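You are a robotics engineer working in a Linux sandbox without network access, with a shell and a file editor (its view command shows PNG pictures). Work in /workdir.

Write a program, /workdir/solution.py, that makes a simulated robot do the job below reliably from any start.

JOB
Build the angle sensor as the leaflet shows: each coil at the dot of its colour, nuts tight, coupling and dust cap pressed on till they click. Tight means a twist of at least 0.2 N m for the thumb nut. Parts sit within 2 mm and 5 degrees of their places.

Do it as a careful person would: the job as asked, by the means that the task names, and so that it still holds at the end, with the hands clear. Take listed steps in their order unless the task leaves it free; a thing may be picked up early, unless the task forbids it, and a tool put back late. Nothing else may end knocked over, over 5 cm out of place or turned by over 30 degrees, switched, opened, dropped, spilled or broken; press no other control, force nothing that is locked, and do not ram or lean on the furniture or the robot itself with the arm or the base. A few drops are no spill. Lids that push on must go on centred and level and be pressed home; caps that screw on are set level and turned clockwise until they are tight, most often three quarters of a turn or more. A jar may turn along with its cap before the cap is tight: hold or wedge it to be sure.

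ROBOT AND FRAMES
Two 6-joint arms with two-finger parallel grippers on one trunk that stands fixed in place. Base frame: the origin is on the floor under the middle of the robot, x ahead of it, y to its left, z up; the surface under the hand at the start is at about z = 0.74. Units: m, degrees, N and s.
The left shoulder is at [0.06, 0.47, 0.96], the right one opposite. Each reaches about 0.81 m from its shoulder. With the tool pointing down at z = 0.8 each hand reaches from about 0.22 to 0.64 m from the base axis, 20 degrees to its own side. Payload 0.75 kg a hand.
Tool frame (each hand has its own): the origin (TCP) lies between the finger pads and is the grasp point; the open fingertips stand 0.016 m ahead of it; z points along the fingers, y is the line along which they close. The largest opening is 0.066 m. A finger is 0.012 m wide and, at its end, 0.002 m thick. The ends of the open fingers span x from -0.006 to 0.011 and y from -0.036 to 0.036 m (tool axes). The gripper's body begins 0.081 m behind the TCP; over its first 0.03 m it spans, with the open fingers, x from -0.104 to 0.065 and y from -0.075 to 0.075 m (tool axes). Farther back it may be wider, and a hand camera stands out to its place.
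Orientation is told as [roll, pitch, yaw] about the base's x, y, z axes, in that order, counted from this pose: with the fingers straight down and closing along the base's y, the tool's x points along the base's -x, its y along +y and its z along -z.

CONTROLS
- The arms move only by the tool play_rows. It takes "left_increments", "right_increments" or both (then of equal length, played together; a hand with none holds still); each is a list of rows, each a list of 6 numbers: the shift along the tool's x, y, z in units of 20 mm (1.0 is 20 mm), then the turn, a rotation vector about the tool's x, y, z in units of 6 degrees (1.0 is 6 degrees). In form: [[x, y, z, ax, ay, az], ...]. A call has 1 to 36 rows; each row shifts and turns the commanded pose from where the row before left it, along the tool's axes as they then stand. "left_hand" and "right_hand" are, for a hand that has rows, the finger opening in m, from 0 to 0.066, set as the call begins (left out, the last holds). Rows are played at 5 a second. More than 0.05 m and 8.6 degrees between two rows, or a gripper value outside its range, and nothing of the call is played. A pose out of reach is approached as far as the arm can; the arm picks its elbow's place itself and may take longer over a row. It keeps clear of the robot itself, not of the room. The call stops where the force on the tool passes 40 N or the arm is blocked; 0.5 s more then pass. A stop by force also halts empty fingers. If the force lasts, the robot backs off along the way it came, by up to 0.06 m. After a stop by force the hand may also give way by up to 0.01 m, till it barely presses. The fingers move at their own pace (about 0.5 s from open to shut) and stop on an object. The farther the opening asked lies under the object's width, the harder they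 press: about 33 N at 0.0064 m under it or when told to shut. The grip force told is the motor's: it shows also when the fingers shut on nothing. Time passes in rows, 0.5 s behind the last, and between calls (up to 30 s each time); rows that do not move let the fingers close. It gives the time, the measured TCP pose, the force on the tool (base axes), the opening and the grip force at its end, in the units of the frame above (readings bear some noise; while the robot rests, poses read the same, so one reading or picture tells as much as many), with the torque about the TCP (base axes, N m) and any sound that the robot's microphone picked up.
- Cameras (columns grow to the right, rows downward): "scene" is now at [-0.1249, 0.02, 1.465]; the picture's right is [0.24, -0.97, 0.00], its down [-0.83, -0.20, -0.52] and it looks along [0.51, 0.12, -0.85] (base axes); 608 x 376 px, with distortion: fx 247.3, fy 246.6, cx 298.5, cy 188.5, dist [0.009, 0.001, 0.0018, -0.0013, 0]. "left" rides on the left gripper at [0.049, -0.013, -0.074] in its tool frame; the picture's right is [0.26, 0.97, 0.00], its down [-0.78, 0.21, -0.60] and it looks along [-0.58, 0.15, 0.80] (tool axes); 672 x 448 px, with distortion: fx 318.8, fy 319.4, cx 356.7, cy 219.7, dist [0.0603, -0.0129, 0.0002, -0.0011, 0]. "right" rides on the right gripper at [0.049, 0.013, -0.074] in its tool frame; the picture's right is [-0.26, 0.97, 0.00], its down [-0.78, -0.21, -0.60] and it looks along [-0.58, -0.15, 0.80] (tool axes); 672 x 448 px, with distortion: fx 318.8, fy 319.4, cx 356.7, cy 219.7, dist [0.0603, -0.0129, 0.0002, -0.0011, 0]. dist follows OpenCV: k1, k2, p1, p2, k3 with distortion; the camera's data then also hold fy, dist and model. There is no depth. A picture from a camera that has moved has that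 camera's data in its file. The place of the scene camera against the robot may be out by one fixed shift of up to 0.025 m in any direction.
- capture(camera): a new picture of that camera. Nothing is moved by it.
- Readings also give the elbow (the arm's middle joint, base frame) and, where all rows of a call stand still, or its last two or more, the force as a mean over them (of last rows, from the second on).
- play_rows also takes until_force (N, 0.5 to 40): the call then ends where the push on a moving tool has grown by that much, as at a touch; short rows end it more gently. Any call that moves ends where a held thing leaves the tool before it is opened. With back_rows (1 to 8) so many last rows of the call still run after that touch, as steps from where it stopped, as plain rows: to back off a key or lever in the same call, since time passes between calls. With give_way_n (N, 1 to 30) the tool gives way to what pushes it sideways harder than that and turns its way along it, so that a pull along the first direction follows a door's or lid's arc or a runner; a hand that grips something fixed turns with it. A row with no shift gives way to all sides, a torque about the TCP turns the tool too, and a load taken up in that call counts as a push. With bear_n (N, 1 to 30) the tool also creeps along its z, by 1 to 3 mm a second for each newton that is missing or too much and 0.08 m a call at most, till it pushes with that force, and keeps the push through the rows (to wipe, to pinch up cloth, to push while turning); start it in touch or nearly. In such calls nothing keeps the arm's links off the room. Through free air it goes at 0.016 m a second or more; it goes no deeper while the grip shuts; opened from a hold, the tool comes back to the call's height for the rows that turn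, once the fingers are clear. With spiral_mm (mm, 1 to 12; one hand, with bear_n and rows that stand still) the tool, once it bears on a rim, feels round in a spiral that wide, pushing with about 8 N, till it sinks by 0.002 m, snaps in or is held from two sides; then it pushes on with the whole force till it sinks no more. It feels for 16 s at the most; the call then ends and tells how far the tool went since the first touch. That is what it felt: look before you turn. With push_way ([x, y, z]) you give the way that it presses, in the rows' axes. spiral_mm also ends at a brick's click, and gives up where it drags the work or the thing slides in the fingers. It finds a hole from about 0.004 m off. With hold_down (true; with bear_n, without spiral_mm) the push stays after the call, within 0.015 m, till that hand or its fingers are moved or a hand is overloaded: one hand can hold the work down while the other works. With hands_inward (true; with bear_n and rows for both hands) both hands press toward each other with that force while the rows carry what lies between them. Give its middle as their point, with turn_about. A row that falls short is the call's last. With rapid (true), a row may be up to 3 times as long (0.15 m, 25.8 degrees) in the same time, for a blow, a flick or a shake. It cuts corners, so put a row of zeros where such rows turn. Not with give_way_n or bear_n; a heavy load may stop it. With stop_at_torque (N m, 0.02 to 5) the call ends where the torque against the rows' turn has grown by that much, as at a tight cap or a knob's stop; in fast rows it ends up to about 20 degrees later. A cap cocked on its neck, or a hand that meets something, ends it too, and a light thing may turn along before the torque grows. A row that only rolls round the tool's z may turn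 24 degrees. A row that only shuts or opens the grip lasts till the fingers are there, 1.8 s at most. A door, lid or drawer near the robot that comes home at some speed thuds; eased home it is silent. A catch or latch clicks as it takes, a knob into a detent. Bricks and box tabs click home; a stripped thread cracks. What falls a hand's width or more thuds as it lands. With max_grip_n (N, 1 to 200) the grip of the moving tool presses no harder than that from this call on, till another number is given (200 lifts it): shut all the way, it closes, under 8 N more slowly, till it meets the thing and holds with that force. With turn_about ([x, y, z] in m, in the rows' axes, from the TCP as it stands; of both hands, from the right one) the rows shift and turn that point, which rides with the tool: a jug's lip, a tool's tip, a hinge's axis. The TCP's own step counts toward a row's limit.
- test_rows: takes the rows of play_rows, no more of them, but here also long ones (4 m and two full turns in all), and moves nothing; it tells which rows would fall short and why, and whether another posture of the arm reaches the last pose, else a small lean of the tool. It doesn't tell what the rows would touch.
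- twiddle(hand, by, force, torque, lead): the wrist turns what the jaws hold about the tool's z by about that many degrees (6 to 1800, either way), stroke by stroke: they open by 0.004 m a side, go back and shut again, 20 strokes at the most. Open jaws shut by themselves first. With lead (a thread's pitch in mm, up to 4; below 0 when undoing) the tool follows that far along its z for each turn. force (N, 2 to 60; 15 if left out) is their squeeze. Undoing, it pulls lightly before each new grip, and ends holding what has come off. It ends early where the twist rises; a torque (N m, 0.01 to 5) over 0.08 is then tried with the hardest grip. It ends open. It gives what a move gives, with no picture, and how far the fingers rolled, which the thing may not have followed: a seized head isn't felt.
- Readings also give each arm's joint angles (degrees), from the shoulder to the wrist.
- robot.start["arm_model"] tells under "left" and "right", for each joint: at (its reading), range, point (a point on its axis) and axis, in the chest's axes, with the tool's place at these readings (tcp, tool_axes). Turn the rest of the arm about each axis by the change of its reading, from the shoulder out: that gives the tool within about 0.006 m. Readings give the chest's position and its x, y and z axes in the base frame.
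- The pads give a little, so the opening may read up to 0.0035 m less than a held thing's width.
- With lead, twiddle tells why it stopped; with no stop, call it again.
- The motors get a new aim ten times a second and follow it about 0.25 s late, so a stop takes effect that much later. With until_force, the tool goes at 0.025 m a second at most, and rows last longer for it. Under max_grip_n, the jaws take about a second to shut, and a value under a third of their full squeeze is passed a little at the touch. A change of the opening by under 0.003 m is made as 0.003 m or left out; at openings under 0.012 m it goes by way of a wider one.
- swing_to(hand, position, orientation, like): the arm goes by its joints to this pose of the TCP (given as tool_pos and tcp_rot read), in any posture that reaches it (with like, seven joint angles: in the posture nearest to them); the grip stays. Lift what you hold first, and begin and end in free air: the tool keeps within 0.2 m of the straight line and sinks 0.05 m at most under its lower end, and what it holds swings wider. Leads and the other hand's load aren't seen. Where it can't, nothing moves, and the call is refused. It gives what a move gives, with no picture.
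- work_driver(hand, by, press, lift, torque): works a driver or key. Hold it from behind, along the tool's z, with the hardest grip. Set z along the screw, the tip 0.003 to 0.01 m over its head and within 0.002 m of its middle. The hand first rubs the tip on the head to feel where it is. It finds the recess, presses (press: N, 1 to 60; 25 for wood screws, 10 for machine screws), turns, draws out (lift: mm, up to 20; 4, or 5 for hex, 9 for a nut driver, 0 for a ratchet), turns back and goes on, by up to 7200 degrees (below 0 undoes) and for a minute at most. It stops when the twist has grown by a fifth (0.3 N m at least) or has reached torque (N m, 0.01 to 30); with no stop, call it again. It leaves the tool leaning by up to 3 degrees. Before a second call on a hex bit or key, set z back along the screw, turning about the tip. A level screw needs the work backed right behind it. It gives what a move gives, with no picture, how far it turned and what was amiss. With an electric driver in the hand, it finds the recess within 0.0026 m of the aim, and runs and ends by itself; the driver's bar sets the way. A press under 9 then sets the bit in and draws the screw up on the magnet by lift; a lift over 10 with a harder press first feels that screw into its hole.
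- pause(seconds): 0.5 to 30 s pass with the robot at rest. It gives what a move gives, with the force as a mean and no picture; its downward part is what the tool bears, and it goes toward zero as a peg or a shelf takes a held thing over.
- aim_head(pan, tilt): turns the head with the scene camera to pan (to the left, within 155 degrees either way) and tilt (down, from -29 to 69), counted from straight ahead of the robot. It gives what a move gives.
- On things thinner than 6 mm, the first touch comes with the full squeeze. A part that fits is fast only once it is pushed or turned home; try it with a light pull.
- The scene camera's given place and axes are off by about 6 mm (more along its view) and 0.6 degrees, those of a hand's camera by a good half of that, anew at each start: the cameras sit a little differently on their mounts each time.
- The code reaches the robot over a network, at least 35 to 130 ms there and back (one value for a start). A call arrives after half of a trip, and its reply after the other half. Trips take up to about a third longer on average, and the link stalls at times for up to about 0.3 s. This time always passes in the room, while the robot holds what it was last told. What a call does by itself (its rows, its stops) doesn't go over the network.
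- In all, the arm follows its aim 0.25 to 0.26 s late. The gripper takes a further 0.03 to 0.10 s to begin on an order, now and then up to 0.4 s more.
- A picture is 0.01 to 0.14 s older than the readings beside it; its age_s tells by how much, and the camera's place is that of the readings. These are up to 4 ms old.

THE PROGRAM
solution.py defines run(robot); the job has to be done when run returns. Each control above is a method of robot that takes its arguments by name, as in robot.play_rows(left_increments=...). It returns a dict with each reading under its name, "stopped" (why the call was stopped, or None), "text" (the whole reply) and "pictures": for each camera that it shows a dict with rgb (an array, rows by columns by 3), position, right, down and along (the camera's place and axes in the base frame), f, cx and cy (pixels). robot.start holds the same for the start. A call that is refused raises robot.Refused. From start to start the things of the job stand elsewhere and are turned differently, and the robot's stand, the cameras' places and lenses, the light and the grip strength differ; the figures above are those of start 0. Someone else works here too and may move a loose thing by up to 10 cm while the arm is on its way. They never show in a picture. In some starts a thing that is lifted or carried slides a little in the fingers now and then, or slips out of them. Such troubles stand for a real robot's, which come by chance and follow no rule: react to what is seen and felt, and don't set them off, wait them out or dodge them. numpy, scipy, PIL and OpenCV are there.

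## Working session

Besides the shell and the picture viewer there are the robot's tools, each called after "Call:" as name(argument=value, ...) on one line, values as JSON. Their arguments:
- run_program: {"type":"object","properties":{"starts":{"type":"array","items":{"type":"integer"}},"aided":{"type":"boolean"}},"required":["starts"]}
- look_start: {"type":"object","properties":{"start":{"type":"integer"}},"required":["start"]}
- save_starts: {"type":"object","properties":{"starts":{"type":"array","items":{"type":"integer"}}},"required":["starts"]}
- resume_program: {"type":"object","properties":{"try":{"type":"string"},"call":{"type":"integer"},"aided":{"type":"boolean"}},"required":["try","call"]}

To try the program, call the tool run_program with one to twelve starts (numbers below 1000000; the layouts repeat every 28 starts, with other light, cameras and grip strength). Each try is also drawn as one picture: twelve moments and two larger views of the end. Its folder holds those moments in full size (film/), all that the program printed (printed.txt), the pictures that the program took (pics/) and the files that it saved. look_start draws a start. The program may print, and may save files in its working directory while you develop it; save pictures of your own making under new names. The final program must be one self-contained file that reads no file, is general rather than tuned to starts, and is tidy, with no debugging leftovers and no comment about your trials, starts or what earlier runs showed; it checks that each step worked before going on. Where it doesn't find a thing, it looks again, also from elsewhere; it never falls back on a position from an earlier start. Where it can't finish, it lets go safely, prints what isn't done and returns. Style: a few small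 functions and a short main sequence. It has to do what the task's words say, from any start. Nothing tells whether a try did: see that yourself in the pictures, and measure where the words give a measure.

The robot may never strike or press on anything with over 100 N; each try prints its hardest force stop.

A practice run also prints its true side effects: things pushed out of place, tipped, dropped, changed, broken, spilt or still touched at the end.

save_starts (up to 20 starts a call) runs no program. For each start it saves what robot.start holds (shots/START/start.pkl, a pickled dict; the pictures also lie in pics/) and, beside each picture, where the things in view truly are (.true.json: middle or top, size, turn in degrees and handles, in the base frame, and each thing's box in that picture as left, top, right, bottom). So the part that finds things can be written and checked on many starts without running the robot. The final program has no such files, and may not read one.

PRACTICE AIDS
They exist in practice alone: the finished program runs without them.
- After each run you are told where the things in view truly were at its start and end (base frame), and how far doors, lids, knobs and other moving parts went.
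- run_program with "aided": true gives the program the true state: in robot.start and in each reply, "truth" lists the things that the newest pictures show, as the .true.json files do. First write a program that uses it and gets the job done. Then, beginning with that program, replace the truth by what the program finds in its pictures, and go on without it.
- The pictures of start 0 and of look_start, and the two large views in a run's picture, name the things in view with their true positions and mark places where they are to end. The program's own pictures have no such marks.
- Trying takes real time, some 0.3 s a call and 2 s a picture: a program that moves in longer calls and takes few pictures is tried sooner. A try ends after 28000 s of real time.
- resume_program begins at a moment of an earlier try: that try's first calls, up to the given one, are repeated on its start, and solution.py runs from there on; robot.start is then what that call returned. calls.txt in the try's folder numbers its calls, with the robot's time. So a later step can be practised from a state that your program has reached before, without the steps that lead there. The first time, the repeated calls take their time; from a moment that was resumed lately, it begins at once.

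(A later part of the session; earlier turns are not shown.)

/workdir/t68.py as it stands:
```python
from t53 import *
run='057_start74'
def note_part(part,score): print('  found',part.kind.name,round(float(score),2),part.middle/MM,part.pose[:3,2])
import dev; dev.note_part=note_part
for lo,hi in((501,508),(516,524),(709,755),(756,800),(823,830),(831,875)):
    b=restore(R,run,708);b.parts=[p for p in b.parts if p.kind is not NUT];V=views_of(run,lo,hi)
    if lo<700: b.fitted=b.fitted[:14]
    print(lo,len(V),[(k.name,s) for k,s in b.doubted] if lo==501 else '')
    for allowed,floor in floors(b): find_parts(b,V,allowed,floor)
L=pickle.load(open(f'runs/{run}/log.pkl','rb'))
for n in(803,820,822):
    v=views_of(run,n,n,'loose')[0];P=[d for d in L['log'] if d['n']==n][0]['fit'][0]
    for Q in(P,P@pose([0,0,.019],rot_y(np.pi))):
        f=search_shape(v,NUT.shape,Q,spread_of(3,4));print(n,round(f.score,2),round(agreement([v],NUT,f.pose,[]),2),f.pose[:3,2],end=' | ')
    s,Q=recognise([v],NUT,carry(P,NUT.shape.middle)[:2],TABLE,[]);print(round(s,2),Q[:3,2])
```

```bash
cd /workdir && cat src/f_survey.py src/h_hand.py
```

```text
# ---------------------------------------------------------------- looking over the table

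WORK_AREA = Chart(25 * MM, (0.2, 0.78), (-0.55, 0.62)).points(TABLE + 0.01).reshape(-1, 3)


def well_seen(arm, tools, points):
    """For each tool pose, which points the hand camera would show steeply and from near enough."""
    seen = []
    for camera in tools @ arm.mount:
        rays = points - camera[:3, 3]
        pixels = arm.lens.pixels(points, camera)
        clear = arm.lens.shows(pixels[:, None] + [(25, 25), (-25, 25), (0, -25)]).all(1)
        seen.append(clear & (np.linalg.norm(rays, axis=1) < 0.42) & (unit(rays)[:, 2] < -0.68))
    return seen


def survey_poses(bench, points, wanted):
    """Arms and tool poses that between them show each point as often as is wanted."""
    options, covers = [], []
    for arm in bench.arms:
        grid = np.meshgrid(np.arange(-30, 91, 10) * DEG, np.arange(0.25, 0.7, 0.06), [0.95, 1.0], np.array([-15, 0, 15]) * DEG,
                           np.array([-30, 0, 30]) * DEG)
        heading, out, z, tilt, swerve = (g.ravel() for g in grid)
        heading, out = heading * arm.side + bench.chance.uniform(-5, 5) * DEG, out + bench.chance.uniform(-0.02, 0.02)
        places = shoulder(arm.side) * [1, 1, 0] + np.c_[out * np.cos(heading), out * np.sin(heading), z]
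        tools = stack(places, tool_axes(heading + swerve, tilt))
        tools = tools[(arm.room(tools) > 2 * DEG) & (places[:, 0] > 0.22) & (places[:, 1] * arm.side < 0.1)]
        tools = tools[bench.clearance(tools, gripper_points(arm.side, OPEN)[::5]) > 0.04]
        options += [(arm, tool) for tool in tools]
        covers += well_seen(arm, tools, points)
    covers, eyes = np.array(covers, float), np.array([(tool @ arm.mount)[:3, 3] for arm, tool in options])
    wanted, chosen = np.array(wanted, float), []
    while (covers @ wanted).max() > min(4, len(points) / 2):
        best = np.argmax(covers @ wanted)
        chosen.append(options[best])
        wanted = np.maximum(wanted - covers[best], 0)
        covers[np.linalg.norm(eyes - eyes[best], axis=1) < 0.05] = 0
    return sorted(chosen, key=lambda o: (o[0].side, heading_to(o[0], o[1][:3, 3]) * o[0].side))


def survey(bench, points, wanted):
    """Pictures from the hand cameras that show the points."""
    views = []
    for arm, tool in survey_poses(bench, points, wanted):
        bench.make_way(arm)
        bench.travel(arm, tool, opening=OPEN)
        views.append(arm.look())
        log("survey", views[-1], arm)
    return views


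def work_top(bench, head_view):
    """The cells of the chart that belong to this table and do not lie under what stands at its back."""
    mat = head_view.colours(CHART.points(TABLE)) == MAT
    _, labels = cv2.connectedComponents(opened(mat, 0.015).astype(np.uint8))
    near = labels[on_fixture(bench, CHART.points(TABLE), 0.1) & (labels > 0)]
    outline = cv2.convexHull(cv2.findNonZero((labels == np.bincount(near).argmax()).astype(np.uint8)))
    top = cv2.fillConvexPoly(np.zeros(mat.shape, np.uint8), outline, 1)
    top |= np.roll(top, -12, 0) & (CHART.xy[..., 0] < 0.24)
    x, y = np.moveaxis(CHART.xy, -1, 0)
    return (top > 0) & (bench.relief < 0.84) & (x > PLATFORM_EDGE) & (x < 0.8) & (abs(y) < 0.62)


# ---------------------------------------------------------------- finding the parts

SURE, LIKELY = 0.7, 0.33


def colour_shares(views, z):
    """For each colour class, the share of the pictures that show a cell of the chart in it at this height."""
    points = CHART.points(z)
    votes = np.zeros((BLUE + 1,) + points.shape[:2], np.float32)
    for view in views:
        rays = points - view.camera[:3, 3]
        near = np.nonzero(np.einsum("ijk,ijk->ij", rays, rays) < 2.4 * rays[..., 2] ** 2)
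        colours = view.colours(points[near])
        votes[(colours,) + near] += (colours >= 0) * unit(rays[near])[:, 2] ** 2
    return votes / np.maximum(votes.sum(0), 1e-6)


def patches(shares, kind, allowed):
    """Places where a patch of the kind's colour and size stands out from what is round it, the clearest first."""
    span = int((kind.patch + 0.01) / CHART.pitch) + 1
    radius = np.hypot(*np.mgrid[-span:span + 1, -span:span + 1]) * CHART.pitch
    inner, outer = radius < kind.patch, (radius > kind.patch + 0.003) & (radius < kind.patch + 0.01)
    contrast = cv2.filter2D(shares[kind.paint[0][1]].sum(0), -1, inner / inner.sum() - 0.85 * outer / outer.sum())
    peaks = (contrast == cv2.dilate(contrast, disc(2 * kind.patch + 0.006))) & (contrast > 0.22) & allowed
    return CHART.xy[peaks][np.argsort(-contrast[peaks])]


def paint_match(views, kind, places):
    """For each of a stack of poses, how well the pictures' colours agree with the kind's."""
    shares = []
    for points, colours in kind.paint:
        world = points @ np.swapaxes(places[:, :3, :3], 1, 2) + places[:, None, :3, 3]
        seen = np.array([view.colours(world) for view in views])
        shares.append((np.isin(seen, colours).sum((0, 2)) + 0.5) / ((seen >= 0).sum((0, 2)) + 1))
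    return np.mean(shares, 0)


def resting_poses(views, kind, xy, floor):
    """The ways in which a part may rest on a surface at this height with its patch at xy, where its colours fit."""
    if kind.keyed:
        flat = np.array([pose(np.r_[xy, floor + 0.006], rot_z(a)) for a in np.arange(0, 360, 5) * DEG])
        match = paint_match(views, kind, flat)
        best = flat[np.argmax(match + np.roll(match, 1) + np.roll(match, -1))]
        return [best @ pose([0, 0, z], rot_z(a * DEG)) for a in (0, -6, 6) for z in (0.003, -0.005)]
    patch = np.array([0, 0, kind.paint[0][0][0, 2]])
    ways = [(0, 0, patch[2] + 0.002)] + [(180, 0, kind.height - patch[2])] * (not kind.long and not kind.flips)
    ways += [(90, heading, kind.lying) for heading in range(0, 180 if kind.flips else 360, 20)]
    ways += [(19, heading, patch[2] + 0.003) for heading in range(0, 360, 72) if kind.height < 0.03]
    poses = np.array([pose(np.r_[xy, floor + z], rot_z(heading * DEG) @ rot_y(tilt * DEG)) @ pose(-patch) for tilt, heading, z in ways])
    match = paint_match(views, kind, poses)
    return poses[match > match.max() - 0.3]


def best_views(views, point, radius, count=3):
    """The pictures that show most of what lies round the point, from near and from above."""
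    rim = point + np.array([polar(radius, a) + (0,) for a in range(0, 360, 45)] + [(0, 0, 0.02)])
    rays = np.array([view.camera[:3, 3] for view in views]) - point
    shown = np.array([view.shows(view.pixels(rim)).mean() for view in views])
    merit = shown ** 3 * rays[:, 2] / (rays ** 2).sum(1)
    return [views[k] for k in np.argsort(-merit)[:count] if merit[k] > 0.35 * merit.max() and shown[k] > 0.5]


def agreement(views, kind, place, others):
    """How well a part in this pose explains the pictures' edges and colours; a short part is likeliest upright."""
    edges = np.mean([fit_shape([view], kind.shape, place, spread_of(0.7, 0.5), others, (2, 1.5)).score for view in views])
    colours = min(1.0, paint_match(views, kind, place[None])[0] / 0.6)
    return edges * colours * (1 if kind.long or place[2, 2] > 0.8 or kind.flips and place[2, 2] < -0.8 else 0.8) / kind.clarity


def recognise(views, kind, xy, floor, others):
    """The pose in which a part of this kind explains the pictures best near xy, and how well it does."""
    views = best_views(views, np.r_[xy, floor + 0.01], kind.patch + 0.004)
    best, first = (0.0, None), 0.0
    for guess in resting_poses(views, kind, xy, floor) if views else ():
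        spread = spread_of([5, 5, 4 if len(views) > 1 else 2], [7, 7, 10], lever=guess[:3, 3] - carry(guess, kind.shape.middle))
        start = search_shape(views[0], kind.shape, guess, spread, others, 8, 1, (9, 7, 5, 4, 3, 2) if kind.keyed else (4, 3, 2))
        first = max(first, start.score)
        if start.score < max(0.7 * first, 0.2):
            continue
        place = fit_shape(views, kind.shape, guess, spread, others, (4, 3, 2, 2), start.pose).pose
        score = agreement(views, kind, place, others)
        if score > best[0] and -0.005 < kind.shape.lowest(place) - floor < 0.016:
            best = score, place
        if best[0] > 0.78:
            break
    return best


def overlaps(part, bench):
    """Whether a part would take up the same room as the sensor or another part; the board may overhang one."""
    def inside(one, shape, place):
        within = shape.gap(carry(inv(place) @ one.pose, one.kind.paint[0][0])) < 1.5 * MM
        return within.mean() > (0.6 if shape is BOARD.shape else 0)
    return any(inside(part, *thing) for thing in bench.things()) or any(inside(p, part.shape, part.pose) for p in bench.parts)


def missing(bench):
    """How many parts of each kind are neither fitted nor known to lie somewhere."""
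    known = bench.fitted + [part.kind for part in bench.parts]
    return {kind: kind.count - known.count(kind) for kind in KINDS if kind.count > known.count(kind)}


def find_parts(bench, views, allowed, floor):
    """Adds the missing parts that the pictures show on a surface at this height to the bench."""
    low, high, found = colour_shares(views, floor + 0.012), colour_shares(views, floor + 0.023), []
    for kind, count in missing(bench).items():
        for xy in patches(high if kind is SHAFT else low, kind, allowed)[:count + 14]:
            sure = [part for score, part in found if score > SURE]
            if sum(part.kind is kind for part in sure) >= count:
                break
            others = bench.things() + [(part.shape, part.pose) for part in sure]
            if all(shape.gap(carry(inv(place), [np.r_[xy, floor + 0.01]]))[0] > 0 for shape, place in others):
                score, place = recognise(views, kind, xy, floor, others)
                doubted = any(other is kind and np.linalg.norm(xy - spot[:2]) < 0.02 for other, spot in bench.doubted)
                if score > (SURE if doubted else LIKELY):
                    found.append((score, Part(kind, place)))
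    for score, part in sorted(found, key=lambda f: -f[0]):
        if part.kind in missing(bench) and not overlaps(part, bench):
            bench.parts.append(part)
            note_part(part, score)


def chart_table(bench, views):
    """Heights of the mat, of the dark holders on it and of what stands behind them; and where the mat is bare."""
    shares = colour_shares(views, TABLE + 0.002)
    seen = shares.sum(0) > 0.5
    bench.mat, bench.dark = np.where(seen, shares[MAT] > 0.25, bench.mat), np.where(seen, shares[DARK] > 0.4, bench.dark)
    under = np.any([footprint(part, 0.005 if part.kind.keyed else 0.002) for part in bench.parts] + [seen & False], 0)
    holders = opened(~bench.mat & bench.dark & ~under, 0.007)
    bench.relief = np.maximum(skyline(bench, ~bench.mat & ~grown(holders | under, 0.004), 0.06), TABLE + 0.008 * holders)
    bench.relief[on_fixture(bench, CHART.points(TABLE), 0.002)] = BASE_TOP - 0.008
    bench.relief[CHART.xy[..., 0] < PLATFORM_EDGE] = PLATFORM_TOP
    keyed = np.any([footprint(part, 0.008) for part in bench.parts if part.kind.keyed] + [seen & False], 0)
    bench.bare = (bench.relief == TABLE) & (bench.mat | under & ~grown(holders, 0.01)) & ~keyed


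def floors(bench):
    """The surfaces on which a part may lie: their cells and heights."""
    points = CHART.points(TABLE)
    fixture, deck = on_fixture(bench, points), np.linalg.norm(CHART.xy - bench.base[:2, 3], axis=-1) < 0.069
    deck_height = 0.052 if PLATE in bench.fitted else 0.04 if BOARD in bench.fitted else 0.0
    return [(bench.top & ~fixture, TABLE), (fixture & ~deck, BASE_TOP - 0.008), (deck, BASE_TOP + deck_height)]


def search(bench, around=None, radius=0.13):
    """Looks for the missing parts, round a point or all over the table; more often where the mat is covered."""
    cells = CHART.cells(WORK_AREA)
    keep = bench.top[cells]
    if around is not None:
        keep &= np.linalg.norm(WORK_AREA[:, :2] - around[:2], axis=1) < radius
    views = survey(bench, WORK_AREA[keep], (1 + (around is not None) + grown(~bench.mat, 0.015)[cells])[keep].clip(1, 2))
    for part in list(bench.parts):
        showing = best_views(views, part.middle, part.kind.patch + 0.004)
        near = around is None or np.linalg.norm(part.middle[:2] - around[:2]) < radius
        if near and showing and paint_match(showing, part.kind, part.pose[None])[0] < 0.3:
            bench.parts.remove(part)
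    for allowed, floor in floors(bench)[:3 if bench.fitted or bench.doubted else 2]:
        if missing(bench):
            find_parts(bench, views, allowed, floor)
    chart_table(bench, views)


def first_search(bench, head_view):
    bench.top = work_top(bench, head_view)
    bench.mat = head_view.colours(CHART.points(TABLE)) == MAT
    bench.dark = np.zeros_like(bench.mat)
    search(bench)


# ---------------------------------------------------------------- taking parts up and setting them down

class Grip:
    """A part in a hand; hold is the tool's pose in the part's frame."""

    def __init__(self, arm, part, hold):
        self.arm, self.part, self.hold = arm, part, hold

    def on_tool(self, points):
        return carry(inv(self.hold), points)

    def look(self, others=()):
        """Sees how the part truly sits; it swivels most easily about the line between the fingers."""
        view = self.arm.look()
        tool, kind = view.camera @ inv(self.arm.mount), self.part.kind
        guess = tool @ inv(self.hold)
        pivot = carry(guess, kind.grip)
        spread = spread_of([2, 0.6, 2], [1.5, 6, 2], tool[:3, :3], guess[:3, 3] - pivot)
        best = Fit(guess, 0.0, 0, None)
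        for swivel in (0, 12, -12, 25, -25, 45, -45):
            start = pose(pivot, turn(tool[:3, 1] * swivel * DEG)) @ pose(-pivot) @ guess
            fit = search_shape(view, kind.shape, start, spread, others, reach=18, reaches=(8, 6, 4, 3, 2, 2, 1.5))
            best = fit if fit.score > best.score + 0.05 * (swivel != 0) else best
            if best.score > 0.6 * kind.clarity:
                break
        log("held", view, self.arm, fit=best, kind=kind.name)
        note_fit("held", best, inv(self.hold), inv(tool) @ best.pose)
        if best.score < 0.3:
            raise Mishap("the %s does not show between the fingers" % kind.name)
        self.hold, self.part.pose = inv(best.pose) @ tool, best.pose
        return view


def close_look(bench, view, part):
    """The pose of a loose part as a near picture shows it, or None if it is not there."""
    kind, others = part.kind, bench.things([part])
    lever = part.pose[:3, 3] - part.middle
    place = search_shape(view, kind.shape, part.pose, spread_of([3, 3, 2], [4, 4, 5], lever=lever), others, 16, 3, (6, 4, 3, 2, 2, 1.5)).pose
    score = agreement([view], kind, place, others)
    if score < SURE:
        floor = TABLE if not on_fixture(bench, part.middle) else kind.shape.lowest(part.pose)
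        score, place = max((score + 0.05, place), recognise([view], kind, part.middle[:2], floor, others), key=lambda f: f[0])
    log("loose", view, None, fit=Fit(place, score, 0, None), kind=kind.name)
    note_fit("loose", Fit(place, score, 0, None), part.pose, place)
    if score < 0.4:
        return None
    if place[2, 2] > np.cos(3 * DEG) and abs(place[2, 3] - TABLE) < 2.5 * MM:
        upright = pose(np.r_[place[:2, 3], TABLE], rot_z(yaw_of(place)))
        place = fit_shape([view], kind.shape, upright, spread_of([2, 2, 0.2], [0.3, 0.3, 3]), others, (4, 3, 2, 1.5)).pose
    return place


def approach(bench, move, opening):
    """Brings the hand near the part and looks at it; tells whether it lies as was thought."""
    part, arm = move.part, move.arm
    bench.make_way(arm)
    bench.travel(arm, backed(part.pose @ move.hold, 0.05), opening=opening)
    place = close_look(bench, arm.look(), part)
    if place is None:
        bench.parts.remove(part)
        bench.doubted.append((part.kind, part.middle))
        search(bench, part.middle)
        return False
    change = step_between(part.pose @ move.hold, place @ move.hold)
    part.pose = place
    return np.linalg.norm(change[:3]) < 5 * MM and np.linalg.norm(change[3:]) < 7 * DEG


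def drag(arm, part, tip, way):
    """Hooks the shut fingertips into the part's bore and, if they sink in, draws it along this way of the tool."""
    tool, *way = (shifted(stop, part.middle + MM * UP - carry(way[0], tip)) for stop in way)
    arm.go(lifted(tool, 0.012))
    arm.settle(lifted(tool, 0.012), [tip], 1.2 * MM, 2 * MM)
    arm.follow([lifted(tool, 6 * MM), tool, arm.leaning(tool, 3 * MM)])
    note("hooked", (carry(arm.tool, tip) - part.middle) / MM)
    if carry(arm.tool, tip)[2] < part.middle[2] + part.kind.height / 2:
        arm.follow([arm.leaning(stop, 3 * MM) for stop in way])
        note("dragged", (carry(arm.tool, tip) - part.middle) / MM)
        part.pose = shifted(part.pose, (carry(arm.tool, tip) - part.middle) * [1, 1, 0])
    arm.goal = arm.joints
    arm.go(lifted(arm.tool, 0.04), 6 * MM)


def drag_out(bench, part):
    """Drags a bearing that is hard to take to where that is easier."""
    for _ in range(2):
        flat = part in bench.parts and abs(part.pose[2, 2]) > 0.98 and not on_fixture(bench, part.middle)
        now = hardship(bench, part, stances(part)[0]) if flat else 0
        if now < 2.5:
            return
        poses = {arm: pressing_pose(bench, arm, part, part.middle + MM * UP, (0.0, 0.0), 0.5) for arm in bench.arms}
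        arm = min(poses, key=lambda a: poses[a][0])
        cost, tool, tip = poses[arm]
        way, then = drag_way(bench, arm, part, tool, tip) if cost < 6 else (None, np.inf)
        note("drag", float(now), cost, arm.name, way is not None and (carry(way[-1], tip) - part.middle) / MM, float(then), int(np.arccos(-tool[2, 2]) / DEG))
        if then > now - 0.7:
            return
        if approach(bench, Move(part, arm, inv(part.pose) @ tool, None), 0.0):
            drag(arm, part, tip, [tool, *way])


def mark_obstacle(bench, arm, clear_of):
    """Notes that something stands under the fingertips."""
    for way in (1, -1):
        tip = carry(arm.tool, [0.004, way * (arm.width / 2 + 0.002), 0.015])
        cells = (np.linalg.norm(CHART.xy - tip[:2], axis=-1) < 0.005) & ~footprint(clear_of, 0.001)
        bench.relief[cells] = np.maximum(bench.relief[cells], tip[2])


def close_on(bench, move):
    """Lowers the open fingers round the part and shuts them."""
    part, arm, kind = move.part, move.arm, move.part.kind
    tool, pinch = part.pose @ move.hold, carry(inv(move.hold), [kind.grip])

    def miss():
        return np.linalg.norm(carry(arm.tool, pinch) - carry(tool, pinch))

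    arm.go(backed(tool, 0.02), opening=kind.width + 2 * SLACK, max_grip_n=60)
    arm.settle(backed(tool, 0.02), pinch, 1.2 * MM, 2 * MM)
    blocked = arm.move(tool, 5 * MM) or miss() > 6.5 * MM
    if not blocked:
        arm.learn()
        arm.settle(tool, pinch, 1.2 * MM, 1.0 * MM, 3)
    if blocked or miss() > 3.5 * MM:
        mark_obstacle(bench, arm, part)
        raise Mishap("something is in the way of the fingers")
    arm.grip(0)
    note("gripped", arm.width / MM, (carry(arm.tool, pinch) - carry(tool, pinch))[0] / MM, "q3", arm.joints[2] / DEG)
    if abs(arm.width + MM - kind.width) > 3 * MM:
        arm.grip(kind.width + 2 * SLACK)
        raise Mishap("the fingers did not close on the " + kind.name)
    held = inv(arm.tool) @ part.pose
    return Grip(arm, part, inv(shifted(held, carry(held, kind.grip) * [0, -1, 0])))


def take(bench, move):
    """Picks the part up and looks how it sits between the fingers; one that sits fast on the sensor is left there."""
    part, arm = move.part, move.arm
    grip = close_on(bench, move)
    bench.hold(grip)
    if on_fixture(bench, part.middle) and not arm.comes_free():
        release(bench)
    else:
        arm.go(lifted(part.pose @ move.hold, bench.headroom(part.pose)))
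        grip.look()
    return grip


def release(bench):
    """Opens the hand without disturbing what it holds, and backs off."""
    if bench.grip:
        arm, part, here = bench.grip.arm, bench.grip.part, bench.grip.arm.tool
        part.pose = here @ inv(bench.grip.hold)
        arm.relax()
        arm.grip(part.kind.width + 2 * SLACK)
        bench.grip = None
        bench.parts.append(part)
        arm.go(backed(here, 0.05))


def set_down(bench, grip, places):
    """Puts the held part on the mat, in the first of these poses that is easy, or else in the easiest."""
    arm, best = grip.arm, (AWKWARD, None)
    for place in places:
        turns, costs = turns_about(bench, grip, place, LIFT)
        best = min(best, (costs.min(), turns[costs.argmin()]), key=lambda option: option[0])
        if best[0] < 3:
            break
    place = best[1]
    if place is None:
        raise Mishap("there is no place to put the %s down" % grip.part.kind.name)
    bench.travel(arm, lifted(place @ grip.hold, LIFT))
    with contextlib.suppress(Mishap):
        grip.look()
    tool, middle = place @ grip.hold, grip.on_tool([grip.part.shape.middle])
    arm.go(lifted(tool, 6 * MM))
    arm.settle(lifted(tool, 6 * MM), middle, 2 * MM, 1 * MM)
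    arm.follow([lifted(tool, 3 * MM), tool, arm.leaning(tool, 1.5 * MM), arm.leaning(tool, 2.5 * MM)])
    release(bench)
    grip.part.pose = place


def choose(bench, kind, goal, regrasp):
    """The next move for a part of this kind: one that is astray on the sensor comes first, then one it would shut in."""
    parts = [part for part in bench.parts if part.kind is kind]
    parts = [part for part in parts if on_fixture(bench, part.middle)] or parts
    for group in ([part for part in parts if len(parts) > 1 and shut_in(bench, part)], parts):
        move = group and plan(bench, group, goal(Part(kind, np.eye(4))), regrasp)
        if move:
            return move
    return None


def fetch(bench, kind, goal):
    """Gets a part of this kind into a hand with a hold that suits the goal, regrasping on the mat as needed.
    A bearing that already sticks in its seat is not lifted, as the sensor would come along."""
    regrasp, searches = REGRASP, 0
    for part in [part for part in bench.parts if part.kind is kind is BEARING]:
        drag_out(bench, part)
    for _ in range(12):
        move = choose(bench, kind, goal, regrasp)
        if move is None:
            if searches == 2:
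                break
            bench.parts = [part for part in bench.parts if part.kind is not kind]
            search(bench)
            searches += 1
        elif approach(bench, move, gape(kind)):
            if kind is BEARING and np.linalg.norm(move.part.middle[:2] - bench.base[:2, 3]) < 3 * MM:
                return Grip(move.arm, move.part, move.hold)
            grip = take(bench, move)
            if move.place is None or not bench.grip:
                return grip
            set_down(bench, grip, itertools.chain([move.place], rests(bench, move.part, move.place[2, 2] < 0.7)))
            regrasp += 0.5
    raise Mishap("no %s was found that can be taken" % kind.name)


def recover(bench):
    """Gets the hands clear after a mishap; what is still held is put aside and what fell is looked for."""
    grip, spot = bench.grip, bench.grip and bench.grip.arm.tool[:3, 3]
    if grip and on_fixture(bench, spot) and not grip.arm.comes_free():
        return release(bench)
    for arm in bench.arms:
        if arm.tool[2, 3] < BASE_TOP + 0.13:
            arm.relax()
            rising = [lifted(arm.tool, height) for height in np.arange(0.01, BASE_TOP + 0.14 - arm.tool[2, 3], 0.01)]
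            arm.glide([tool for tool in rising if arm.room(tool) > -2 * DEG] or [arm.tool])
    if grip and grip.arm.width > 0.3 * grip.part.kind.width:
        set_down(bench, grip, rests(bench, grip.part, True))
    elif grip:
        bench.grip = None
        bench.doubted.append((grip.part.kind, spot))
        search(bench, spot)
```

```bash
cd /workdir && cat src/c_arm.py src/g_plan.py
```

```text
# ---------------------------------------------------------------- the arms

SIDES = {"left": -1, "right": 1}
DOWN = np.diag([-1.0, 1.0, -1.0])
UPPER_ARM, UPPER_ARM_BEND, FOREARM, HAND = np.hypot(0.0595, 0.3), np.arctan2(0.0595, 0.3), 0.3, 0.1997
JOINT_LOW = np.array([-75, -98, 28, -169, 10, -169]) * DEG
JOINT_HIGH = np.array([125, 68, 170, 169, 121, 169]) * DEG
FRICTION, FRICTION_PER_SAG = np.array([0.2, 0.1, 0.04, 0.04, 0.06, 0.15]) * DEG, 0.55
STIFFNESS = np.array([3, 4.7, 4, 1, 2.4, 0.2]) / DEG
SCATTER, DRIFT, LOST = (0.6 * MM) ** 2, (0.35 * MM) ** 2, (15 * MM) ** 2  # variances: of a move, per move, after a stop
ROW_UNITS = np.array([20 * MM] * 3 + [6 * DEG] * 3)
OPEN = 0.066
FINGER = np.array([(14.6, -1.4, 9.2, 0.2, 2.3), (-42, -26, 24.3, 5, 27), (-47, -28, 28, 5.4, 29), (-54, -29, 29.8, 6, 30),
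                   (-61, -29, 26, 6, 30), (-81, -24, 22, 4, 30)]) * MM  # sections: z, span in x, span in y


def box_points(x, y, z, pitch):
    """Points on the faces of a box whose spans are given in mm."""
    lines = [np.linspace(low, high, int((high - low) / pitch) + 2) for low, high in (x, y, z)]
    grid = np.stack(np.meshgrid(*lines), -1).reshape(-1, 3)
    return grid[((grid == grid.min(0)) | (grid == grid.max(0))).any(1)] * MM


def finger_points(opening, heights, across):
    """Points round one finger's sections at these heights along the tool."""
    x0, x1, y0, y1 = (np.interp(-heights, -FINGER[:, 0], column)[:, None] for column in FINGER.T[1:])
    a, b = (g.ravel() for g in np.meshgrid(np.linspace(0, 1, across), [0, 0.5, 1]))
    points = np.broadcast_arrays(x0 + a * (x1 - x0), opening / 2 + y0 + b * (y1 - y0), heights[:, None])
    return np.stack(points, -1).reshape(-1, 3)


@functools.lru_cache(64)
def gripper_points(side, opening):
    finger = finger_points(opening, np.r_[14.6:-20:-3.5, -20:-82:-6] * MM, 6)
    camera = box_points((-7.5, 7.5), (-7.5, 7.5), (-15, 0), 5) @ turn(np.array([-0.15 * side, -0.62, 0])).T
    return np.vstack([finger, finger * [1, -1, 1], camera + np.array([49, 13 * side, -74]) * MM,
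                      box_points((-30, 30), (-75, 75), (-106, -81), 12), box_points((30, 60), (-20, 20), (-104, -90), 10),
                      box_points((-104, -66), (-48, 48), (-145, -105), 19), box_points((-36, 36), (-36, 36), (-230, -106), 30)])


def shoulder(side):
    return np.array([0.06, -0.47 * side, 0.96])


def tool_pose(side, q):
    heading = rot_z(side * q[0])
    reach = UPPER_ARM * rot_y(q[1] + UPPER_ARM_BEND)[:, 2] + FOREARM * rot_y(q[1] + q[2])[:, 2]
    axes = heading @ rot_y(q[1] + q[2]) @ rot_z(side * q[3]) @ rot_y(q[4]) @ rot_z(side * q[5])
    return pose(shoulder(side) + heading @ reach + HAND * axes[:, 2], axes)


def joints_for(side, tool):
    """Joint angles for a tool pose or a stack of them; a pose out of reach gives a straight elbow."""
    wrist = tool[..., :3, 3] - HAND * tool[..., :3, 2] - shoulder(side)
    heading = np.arctan2(wrist[..., 1], wrist[..., 0])
    out, up = np.hypot(wrist[..., 0], wrist[..., 1]), wrist[..., 2]
    bend = np.arccos(np.clip((out ** 2 + up ** 2 - UPPER_ARM ** 2 - FOREARM ** 2) / (2 * UPPER_ARM * FOREARM), -1, 1))
    lean = np.arctan2(out, up) - np.arctan2(FOREARM * np.sin(bend), UPPER_ARM + FOREARM * np.cos(bend))
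    ch, sh, cp, sp = np.cos(heading), np.sin(heading), np.cos(lean + bend), np.sin(lean + bend)
    forearm = np.stack([ch * cp, sh * cp, -sp, -sh, ch, 0 * ch, ch * sp, sh * sp, cp], -1).reshape(heading.shape + (3, 3))
    m = forearm @ tool[..., :3, :3]
    return np.stack([side * heading, lean - UPPER_ARM_BEND, bend + UPPER_ARM_BEND,
                     side * np.arctan2(m[..., 1, 2], m[..., 0, 2]), np.arccos(np.clip(m[..., 2, 2], -1, 1)),
                     side * np.arctan2(m[..., 2, 1], -m[..., 2, 0])], -1)


def jacobian(side, q):
    tool = tool_pose(side, q)
    return np.array([step_between(tool, tool_pose(side, q + step)) for step in 1e-5 * np.eye(6)]).T / 1e-5


def sag(side, q):
    """How far the joints give under the weight of the arm."""
    lever = -jacobian(side, q)[2]
    upper, fore = lever[1] - lever[2], FOREARM * np.sin(q[1] + q[2])
    hand = lever[2] - fore
    return np.array([0, 3 * upper + 2.1 * fore + 0.5 * hand, 1.9 * fore + hand, 3.3 * lever[3], 1.6 * lever[4], 0]) * DEG


def line_between(a, b, stride, swing=7 * DEG):
    """Poses along the straight way from a to b, b included."""
    step = step_between(a, b)
    count = max(1, int(np.ceil(max(np.linalg.norm(step[:3]) / stride, np.linalg.norm(step[3:]) / swing) - 0.05)))
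    return [nudged(a, step * (k + 1) / count) for k in range(count)]


class Arm:
    """One arm. Poses are true ones: the joints' offsets, sag and friction are allowed for here."""

    def __init__(self, robot, name):
        self.robot, self.name, self.side = robot, name, SIDES[name]
        self.offsets, self.way, self.doubt = np.zeros(6), np.zeros(6), np.full(6, LOST)
        self.heard = ""
        self.take(robot.start)
        self.goal, self.command = self.joints, self.reading
        self.nominal_mount = self.mount = inv(self.reading) @ camera_pose(robot.start["pictures"][name])
        self.lens = View(robot.start["pictures"][name], self.mount)
        self.mask_fingers(self.lens)

    def take(self, reply):
        axes = Rotation.from_euler("xyz", reply[self.name + "_tcp_rot"], degrees=True).as_matrix() @ DOWN
        self.reading = pose(reply[self.name + "_tool_pos"], axes)
        self.width, self.twist = reply[self.name + "_width"], -axes[:, 2] @ reply[self.name + "_wrist_torque"]
        self.load = reply[self.name + "_ft_force"][2]
        self.heard += reply.get("heard") or ""

    @property
    def joints(self):
        return joints_for(self.side, self.reading) + self.offsets

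    @property
    def tool(self):
        return tool_pose(self.side, self.joints)

    def room(self, tools):
        """The least room that any joint has left in these poses; a stretched arm is unsteady and needs more."""
        q = joints_for(self.side, tools) - self.offsets
        return np.minimum((q - JOINT_LOW) * [1, 1, 0.3, 1, 1, 1], JOINT_HIGH - q).min(-1)

    def aim(self, tool):
        """The pose to command next so that the tool comes to this one."""
        q = joints_for(self.side, tool)
        self.way = np.clip(self.way + (q - self.goal) / (0.04 * DEG), -1, 1)
        self.goal = q
        give = sag(self.side, q)
        q = q - self.offsets - give + (FRICTION + FRICTION_PER_SAG * abs(give)) * self.way
        return tool_pose(self.side, np.clip(q, JOINT_LOW - 4 * DEG, JOINT_HIGH + 4 * DEG))

    def rows_to(self, command, rapid):
        rows = []
        for stop in line_between(self.command, command, 45 * MM, (24 if rapid else 8) * DEG):
            step = inv(self.command) @ stop
            row = np.round(np.r_[step[:3, 3], turn_of(step[:3, :3])] / ROW_UNITS, 2)
            self.command = self.command @ pose((row * ROW_UNITS)[:3], turn((row * ROW_UNITS)[3:]))
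            rows.append(row.tolist())
        return rows

    def play(self, rows, opening=None, **options):
        """Plays the rows and returns why they stopped short, if they did; losing a part is a mishap."""
        if opening is not None:
            options[self.name + "_hand"] = float(np.clip(opening, 0, OPEN))
        for first in range(0, len(rows), 36):
            reply = self.robot.play_rows(**{self.name + "_increments": rows[first:first + 36]}, **options)
            self.take(reply)
            stopped = reply["stopped"] or next((key for key in reply if "out of reach" in key), None)
            if stopped:
                note("STOP", stopped[:110])
                self.goal, self.command, self.doubt = self.joints, self.reading, np.full(6, LOST)
                if "left the tool" in stopped:
                    raise Slip("the part slipped out of the fingers")
                return stopped
        return None

    def follow(self, tools, **options):
        return self.play([row for tool in tools for row in self.rows_to(self.aim(tool), "rapid" in options)], **options)

    def learn(self, rows=1):
        """After a move through free air, puts a fair share of the error down to the commanded pose."""
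        error = step_between(tool_pose(self.side, self.goal - self.offsets), self.reading)
        stretch = 0.85 / np.tan(np.clip(self.goal[2] - UPPER_ARM_BEND, 0.3, 1.4) / 2)
        doubt = self.doubt + DRIFT * rows
        gain = doubt / (doubt + SCATTER * np.array([1, 1, stretch ** 2, 1, 1, 1]))
        self.goal, self.command, self.doubt = self.joints, nudged(self.command, gain * error), (1 - gain) * doubt

    def move(self, tool, stride=20 * MM, **options):
        return self.follow(line_between(tool_pose(self.side, self.goal), tool, stride), **options)

    def glide(self, tools, **options):
        """Follows poses that lie in free air."""
        if self.follow(tools, **options):
            raise Mishap("the arm met something on its way")
        self.learn(len(tools))

    def go(self, tool, stride=10 * MM, **options):
        self.glide(line_between(tool_pose(self.side, self.goal), tool, stride), **options)

    def settle(self, tool, points, sideways, height, tries=5):
        """Corrects the tool's pose till points that ride with it are that near their places, or it rests on something."""
        for _ in range(tries):
            miss = carry(self.tool, points) - carry(tool, points)
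            if np.linalg.norm(miss[:, :2], axis=1).max() < sideways and abs(miss[:, 2].mean()) < height or self.load > 15:
                break
            self.go(tool)

    def relax(self):
        """Stops pressing on whatever the tool touches."""
        here = self.tool
        self.goal, self.way = self.joints, np.zeros(6)
        self.follow([here] * 2)

    def comes_free(self):
        """Pulls lightly and tells whether what the fingers hold comes along, and does so with little force."""
        here, self.goal = self.tool, self.joints
        for heights in ((2, 4, 6), (6.5, 7)):
            self.follow([shifted(here, z * MM * UP) for z in heights])
            if self.tool[2, 3] - here[2, 3] > max(2.5, 1.2 - 0.4 * self.load) * MM:
                return True
        self.relax()
        return False

    def leaning(self, tool, depth):
        """The pose to aim at so that the shoulder alone presses down by this much."""
        q = joints_for(self.side, tool)
        return tool_pose(self.side, q + np.eye(6)[1] * depth / np.linalg.norm(tool[:2, 3] - shoulder(self.side)[:2]))

    def pressing(self, tool, point, force):
        """The pose to aim at so that a point that rides with the tool presses straight down with this force."""
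        q = joints_for(self.side, tool)
        load = np.r_[-force * UP, np.cross(tool[:3, :3] @ point, -force * UP)]
        return tool_pose(self.side, q + jacobian(self.side, q).T @ load / STIFFNESS)

    def swing(self, tool):
        command = self.aim(tool)
        self.take(self.robot.swing_to(
            hand=self.name, position=command[:3, 3].tolist(),
            orientation=Rotation.from_matrix(command[:3, :3] @ DOWN).as_euler("xyz", degrees=True).tolist(),
            like=np.insert(joints_for(self.side, command) / DEG, 2, 0).tolist()))
        self.command = command

    def grip(self, opening, **options):
        return self.play([[0] * 6], opening, **options)

    def look(self):
        picture = self.robot.capture(camera=self.name)["pictures"][self.name]
        read = joints_for(self.side, camera_pose(picture) @ inv(self.nominal_mount))
        view = View(picture, tool_pose(self.side, read + self.offsets) @ self.mount)
        view.read_joints = read
        self.mask_fingers(view)
        return view

    def mask_fingers(self, view):
        for (top, *_), (bottom, *_) in zip(FINGER, FINGER[1:]):
            for way in (1, -1):
                pixels = view.pixels(finger_points(self.width, np.linspace(top, bottom, 5), 5) * [1, way, 1], self.mount)
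                hull = cv2.convexHull(np.rint(pixels[pixels[:, 0] > -999]).astype(np.int32))
                cv2.fillConvexPoly(view.free, hull, 0)
                cv2.polylines(view.free, [hull], True, 0, 7 if top == FINGER[0, 0] else 15)


# ---------------------------------------------------------------- choosing grasps

TILTS = np.r_[-165:-60:15, -60:60:5, 60:181:15] * DEG
HEADINGS = np.arange(0, 360, 7.5) * DEG
SLACK, LIFT = 4 * MM, 0.05
REGRASP, AWKWARD = 2.5, 12.0
ANCHORS = [(0.28, 0), (0.38, 0)] + [(x, way * y) for way in (1, -1) for x, y in ((0.33, 0.14), (0.33, 0.33), (0.47, 0.25))]
Move = namedtuple("Move", "part arm hold place")


def backed(tools, distance):
    """The tool drawn back half along its fingers and half upward."""
    out = np.array(tools)
    out[..., :3, 3] += distance * unit(UP - out[..., :3, 2])
    return out


def lifted(tools, height):
    out = np.array(tools)
    out[..., 2, 3] += height
    return out


@functools.cache
def holds(kind):
    """Tool poses in the part's frame, by tilt and heading, and which of them keep the hand off the rest of the part."""
    tilt, heading = (g.ravel() for g in np.meshgrid(TILTS, HEADINGS, indexing="ij"))
    axes = tool_axes(heading, tilt)
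    lean = np.clip(tilt / (40 * DEG), -1, 1) * (abs(tilt) < 61 * DEG) * (not kind.long)
    pinch = np.c_[4 + 2 * lean, 0 * lean, 12.8 - 0.5 * abs(lean)] * MM
    tools = stack(kind.grip - (axes @ pinch[..., None])[..., 0], axes).reshape(len(TILTS), -1, 4, 4)
    cloud = gripper_points(1, kind.width + 2 * SLACK)
    return tools, np.array([kind.shape.gap(carry(tool, cloud)).min() > MM for tool in tools[:, 0]])


def gap_cost(gap):
    return np.exp(np.minimum((2 - gap / MM) / 1.5, 6))


def reach_costs(arm, tools, lift, weight):
    """How awkward tool poses are for the joints, and how far they lean."""
    costs = np.full(tools.shape[:-2], np.inf)
    steep = tools[..., 2, 2] < -0.49
    if steep.any():
        some = tools[steep]
        room = np.min([arm.room(way) for way in (lifted(some, -2 * MM), backed(some, 0.05), lifted(some, lift))], 0)
        lean, strain = 1 + some[:, 2, 2], 1.5 * np.exp(-abs(room) / (2.5 * DEG)) + 5 * (room < 0)
        costs[steep] = np.where(room > -DEG, strain + weight * lean * (1 + 3 * lean), np.inf)
    return costs


def gape(kind):
    """The opening with which the hand looks at a part before it takes it; a large one would be hidden by the fingers."""
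    return OPEN if kind.keyed or kind.long else kind.width + 2 * SLACK


def crowding(bench, arm, part, tools, lift):
    """How near the open hand comes to other things in these poses, on its way there and lifted from there."""
    near, wide = (gripper_points(arm.side, opening) for opening in (part.kind.width + 2 * SLACK, gape(part.kind)))
    ways = [(tools, near), (backed(tools, 0.02), near[::2]), (backed(tools, 0.05), wide[::3]),
            (lifted(tools, lift / 2), near[::3]), (lifted(tools, lift), near[::5])]
    return gap_cost(np.min([bench.clearance(way, cloud, [part], 0.01) for way, cloud in ways], 0))


def hand_costs(bench, arm, part, tools, lift):
    costs = reach_costs(arm, tools, lift, 2)
    good = np.isfinite(costs)
    if good.any():
        costs[good] += crowding(bench, arm, part, tools[good], lift)
    return costs


class Station:
    """A pose in which a part is taken up or put down, and what each hold of each arm costs there.
    At first only the table is allowed for. The hand must be able to swing round the part by arc."""

    def __init__(self, bench, part, place, lift=LIFT, weight=2, arc=0.0):
        options, free = holds(part.kind)
        self.part, self.place, self.lift, self.arc, self.tools = part, place, lift, arc, place @ options
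        self.reach = np.array([reach_costs(arm, self.tools, lift, weight) for arm in bench.arms])
        self.reach[:, ~free] = np.inf
        good = np.isfinite(self.reach).any(0)
        cloud = gripper_points(1, part.kind.width + 2 * SLACK)
        self.costs, self.checked = self.reach.copy(), [False, False]
        self.costs[:, good] += gap_cost((self.tools[good, 2, :3] @ cloud.T).min(1, initial=1) + self.tools[good, 2, 3] - TABLE)
        self.sum_up()

    def check(self, bench, index):
        good = self.costs[index] < AWKWARD
        if good.any():
            self.costs[index][good] = self.reach[index][good] + crowding(bench, bench.arms[index], self.part, self.tools[good], self.lift)
        self.checked[index] = True
        self.sum_up()

    def sum_up(self):
        """A round part can be put down with any heading, so that only the tilt of a hold counts for it."""
        costs = maximum_filter1d(np.where(self.costs < AWKWARD, self.costs, 1e3), 1 + int(self.arc / HEADINGS[1]), mode="wrap")
        costs = costs + 0.3 * (TILTS < 0)[:, None]
        self.summary = (costs if self.part.kind.keyed else costs.min(2, keepdims=True)).astype(np.float32)


def hardship(bench, part, place):
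    """What the easiest hold costs that takes the part up from this pose."""
    station = Station(bench, part, place)
    for index in range(len(bench.arms)):
        station.check(bench, index)
    return station.summary.min()


def shut_in(bench, part):
    """Whether the part lies where the finished sensor would leave the hands little room to take it."""
    if part.middle[0] < bench.base[0, 3]:
        return False
    later = copy.copy(bench)
    later.sensor = bench.sensor.joined(PLATE.shape, 40 * MM * UP).joined(SHAFT.shape, MM * UP)
    return hardship(later, part, part.pose) > 3


def stances(part):
    """The poses that the part may be taken to have."""
    over = part.pose @ pose([0, 0, part.kind.height], rot_y(np.pi))
    return [place for place in [part.pose] + [over] * part.kind.flips if place[2, 2] > -0.5 or not part.kind.flips]


def elbow_room(bench, part):
    """For each cell of the chart, how far the mat round it is bare but for this part."""
    free = bench.bare & bench.top
    for other in bench.parts:
        if other is not part:
            free &= ~footprint(other, 0.004)
    return cv2.distanceTransform(free.astype(np.uint8), cv2.DIST_L2, 5) * CHART.pitch


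def free_spots(bench, part):
    """Places on the bare mat with room for the part and the fingers."""
    room = elbow_room(bench, part)
    spots = []
    for anchor in ANCHORS:
        merit = np.minimum(room, part.shape.size + 0.025) - 0.12 * np.linalg.norm(CHART.xy - anchor, axis=-1)
        cell = np.unravel_index(np.where(room > part.shape.size + 0.004, merit, -1).argmax(), room.shape)
        if room[cell] > part.shape.size + 0.004 and all(np.linalg.norm(CHART.xy[cell] - spot) > 0.03 for spot in spots):
            spots.append(CHART.xy[cell])
    return spots


def rests(bench, part, lying):
    """Poses in which the part can be set down on the mat: upright, and on its side if asked for."""
    kind, yaws = part.kind, np.arange(0, 360, 30) * DEG
    ways = [pose(axes=rot_z(yaw)) for yaw in (yaws if kind.keyed else yaws[:1])]
    if lying and not kind.keyed:
        ways += [pose(kind.lying * UP, rot_z(yaw) @ rot_y(np.pi / 2)) @ pose(-kind.shape.middle) for yaw in yaws]
    return [shifted(way, np.r_[spot, TABLE]) for spot in free_spots(bench, part) for way in ways]


def easiest_route(bench, goal, starts, between, regrasp):
    """The cost of the easiest way from any start to the goal, and its first move."""
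    stations = [goal] + starts + between
    while True:
        costs = np.array([station.summary.ravel() for station in stations])
        links = np.array([(costs + row).min(1) for row in costs]) + regrasp
        links[1:1 + len(starts)] = 1e4
        total, onward = dijkstra(links, indices=0, return_predecessors=True)
        path = [1 + np.argmin(total[1:1 + len(starts)])]
        if total[path[0]] > 500:
            return np.inf, None
        while path[-1]:
            path.append(onward[path[-1]])
        legs = [(stations[a], stations[b], np.unravel_index((costs[a] + costs[b]).argmin(), goal.summary.shape))
                for a, b in zip(path, path[1:])]
        unchecked = [(station, way[0]) for a, b, way in legs for station in (a, b) if not station.checked[way[0]]]
        if not unchecked:
            break
        unchecked[0][0].check(bench, unchecked[0][1])
    start, end, (arm, tilt, heading) = legs[0]
    if not start.part.kind.keyed:
        heading = start.costs[arm, tilt].argmin()
    note("route", start.part.kind.name, len(legs), bench.arms[arm].name, total[path[0]] - regrasp, TILTS[tilt] / DEG, start.costs[arm, tilt, heading], end.summary[arm, tilt].min())
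    return total[path[0]] - regrasp, (start, arm, inv(start.place) @ start.tools[tilt, heading], None if end is goal else end.place)


def plan(bench, parts, goal, regrasp):
    """The next move that brings one of these parts nearer the goal; its place is None if it leads to the goal."""
    starts = [Station(bench, part, place, bench.headroom(part.pose)) for part in parts for place in stances(part)]
    cost, first = easiest_route(bench, goal, starts, [], regrasp)
    if cost > regrasp + 1:
        lying = any(start.place[2, 2] < 0.7 for start in starts)
        between = [Station(bench, parts[0], place) for place in rests(bench, parts[0], lying)]
        cost, first = easiest_route(bench, goal, starts, between, regrasp)
    if first is None:
        return None
    start, arm, hold, place = first
    start.part.pose = start.place
    return Move(start.part, bench.arms[arm], hold, place)


def turns_about(bench, grip, place, lift):
    """The place turned about the part's axis in even steps, and what it costs to bring the held part to each."""
    yaws = np.arange(0, 360, 360 if grip.part.kind.keyed else 4) * DEG
    places = np.array([place @ pose(axes=rot_z(yaw)) for yaw in yaws])
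    return places, hand_costs(bench, grip.arm, grip.part, places @ grip.hold, lift)


def pressing_pose(bench, arm, part, point, openings, weight=5):
    """The cost of the squarest way to set the fingertips on a point, the tool's pose and the spot that touches.
    The hand has the first opening there and the second when it is drawn back."""
    tilt, heading = (g.ravel() for g in np.meshgrid(np.arange(-50, 51, 5) * DEG, HEADINGS))
    axes, tips = tool_axes(heading, tilt), (np.outer(np.sign(tilt), [5, 0, 0]) + [4, 0, 15.6]) * MM
    tools = stack(point - (axes @ tips[..., None])[..., 0], axes)
    costs = reach_costs(arm, tools, 0.03, weight) + 0.05 * np.linalg.norm(axes - arm.tool[:3, :3], axis=(1, 2))
    good = np.isfinite(costs)
    if good.any():
        near, wide = (gripper_points(arm.side, opening) for opening in openings)
        ways = [(tools[good], near), (lifted(tools[good], 0.01), near[::2]), (backed(tools[good], 0.05), wide[::3])]
        costs[good] += gap_cost(np.min([bench.clearance(way, cloud, [part], 0.01) for way, cloud in ways], 0) - MM)
    best = costs.argmin()
    return costs[best], tools[best], tips[best]


def drag_way(bench, arm, part, tool, tip):
    """The tool's poses that best drag the part over the mat by its tip, and how hard the part is to take from there."""
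    room, best = elbow_room(bench, part), (np.inf, None)
    rim = part.middle + [polar(part.kind.patch, a) + (0,) for a in range(0, 360, 10)]
    for distance, heading in itertools.product((0.03, 0.05, 0.075), range(0, 360, 6)):
        steps = np.linspace(0, np.r_[polar(distance, heading), 0], int(distance / 0.004))[1:]
        if room[CHART.cells(part.middle + steps)].min() < part.kind.patch / 2 or bench.gap(rim + steps[:, None], [part], 0.01).min() < 3 * MM:
            continue
        for steeper in (0, 5 * DEG):
            tools = np.array([shifted(tool @ pose(tip, rot_y(angle)) @ pose(-tip), step)
                              for angle, step in zip(np.linspace(0, steeper, len(steps)), steps)])
            if arm.room(tools).min() > 0 and bench.clearance(tools, gripper_points(arm.side, 0.0), [part], 0.01).min() > 2 * MM:
                best = min(best, (hardship(bench, part, shifted(part.pose, steps[-1])) + 3 * distance, tools), key=lambda way: way[0])
                break
    return best[::-1]
```

```bash
cd /workdir && sed -i 's/^for lo,hi in((501/import dev; dev.note_part=note_part\nfor lo,hi in((501/' t68.py && time python t68.py; cat t53.py; cat exp/full.py; cat sm.sh nt.sh; nproc
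```

```text
501 3 [('bearing', array([0.48, 0.09, 0.87])), ('thumb nut', array([0.33, 0.11, 0.81])), ('thumb nut', array([0.28, 0.08, 0.8 ]))]
  found thumb nut 0.8 [337.45 -90.24 749.38] [0.03 0.02 1.  ]
  found thumb nut 0.78 [277.9   84.1  747.79] [-0.04  0.1   0.99]
516 3 
  found thumb nut 0.82 [277.25  82.94 749.62] [-0.08  0.1   0.99]
  found thumb nut 0.82 [341.29 -93.43 745.7 ] [-0.23  0.07  0.97]
  found thumb nut 0.44 [307.89 116.74 755.19] [-0.87  0.49 -0.01]
709 22 
756 22 
  found thumb nut 0.48 [307.99 116.32 752.98] [-0.87  0.49 -0.  ]
823 4 
  found thumb nut 0.53 [469.05 243.58 751.8 ] [0.86 0.51 0.02]
831 21 
  found thumb nut 0.54 [468.15 244.09 753.25] [0.85 0.52 0.01]
803 0.45 0.36 [ 0.88 -0.48 -0.02] | 803 0.67 0.54 [-0.88  0.48  0.03] | 0.55 [-0.88  0.48  0.03]
820 0.66 0.53 [0.86 0.51 0.01] | 820 0.52 0.41 [-0.86 -0.52  0.02] | 0.53 [0.86 0.52 0.01]
822 0.5 0.4 [-0.85 -0.52  0.02] | 822 0.64 0.51 [ 0.85  0.52 -0.01] | 0.5 [ 0.85  0.52 -0.01]
from dev import *
exec(open('exp/lib.py').read());print=_print
def note(*a): pass
def log(*a,**k): pass
class R: start=None;Refused=None
def views_of(run,lo,hi,tag='survey'):
    L=pickle.load(open(f'runs/{run}/log.pkl','rb'));V=[]
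    for d in L['log']:
        if lo<=d['n']<=hi and d['tag']==tag and 'pic' in d:
            p=dict(d['pic']);p['rgb']=cv2.imdecode(p['rgb'],1);v=View(p,d['camera']);v.free=cv2.imdecode(d['free'],0);v.n=d['n'];V.append(v)
    return V
if __name__=='__main__':
    run='050_start15';b=restore(R,run,88);V=views_of(run,0,88)
    sh=colour_shares(V,TABLE+.012)
    print(patches(sh,BOARD,b.top))
    for xy in patches(sh,BOARD,b.top)[:3]: print(recognise(V,BOARD,xy,TABLE,[(b.sensor,b.base)]))
    bv=best_views(V,np.array([.37,-.164,.75]),.072)
    pal=np.array([[128,128,128],[150,255,100],[0,100,0],[0,0,0],[255,255,255],[0,0,255],[0,128,255],[0,255,255],[255,0,0]],np.uint8)
    cv2.imwrite('v/a.png',cv2.resize(np.vstack([np.hstack([v.rgb[...,::-1] for v in bv]),np.hstack([pal[v.classes] for v in bv])]),None,fx=.66,fy=.66,interpolation=cv2.INTER_AREA))
    for v in bv:
        hsv=cv2.cvtColor(cv2.GaussianBlur(v.rgb.astype(np.float32),(0,0),.7)/255,cv2.COLOR_RGB2HSV)
        for r,z in((25,.752),(50,.752),(100,.74)):
            P=np.array([np.r_[np.add(polar(r*MM,a),(.37,-.164)),z] for a in range(0,360,10)]);print(v.n,r,np.percentile(hsv[v.cells(v.pixels(P))],[20,50,80],axis=0).T.ravel())
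def run(robot):
    bench=recorded(robot)
    try: persist(bench,look_round,tries=3);note('sightings',[sum(s[0] is a for s in bench.sightings) for a in bench.arms])
    finally: dump(bench)
    build(bench)
#!/bin/bash
# sm.sh RUN : summary of troubles
for d in /workdir/runs/$1_*; do echo "== $(basename $d) $(( ($(stat -c %Y $d/printed.txt) - $(stat -c %Y $d/solution.py))/60 )) min: $(grep ===== $d/notes.txt | awk '{if(p)printf "%d ",$1-p;p=$1}')"; awk '/=====/{k=$3} /!!/{n=$1;$1="";$2="";s=k":"$0; c[s]++; if(c[s]==1){o[++m]=s;f[s]=n}} END{for(i=1;i<=m;i++)print "   ",f[o[i]],c[o[i]]"x",o[i]}' $d/notes.txt | sed 's/Trying again: //' | cut -c1-90; done
#!/bin/bash
# nt.sh run from to
awk -v a=${2:-0} -v b=${3:-99999} '$1>=a && $1<=b' /workdir/runs/$1/notes.txt | cut -c1-${W:-170}
2
real	0m8.889s
user	0m8.922s
sys	0m0.224s
```

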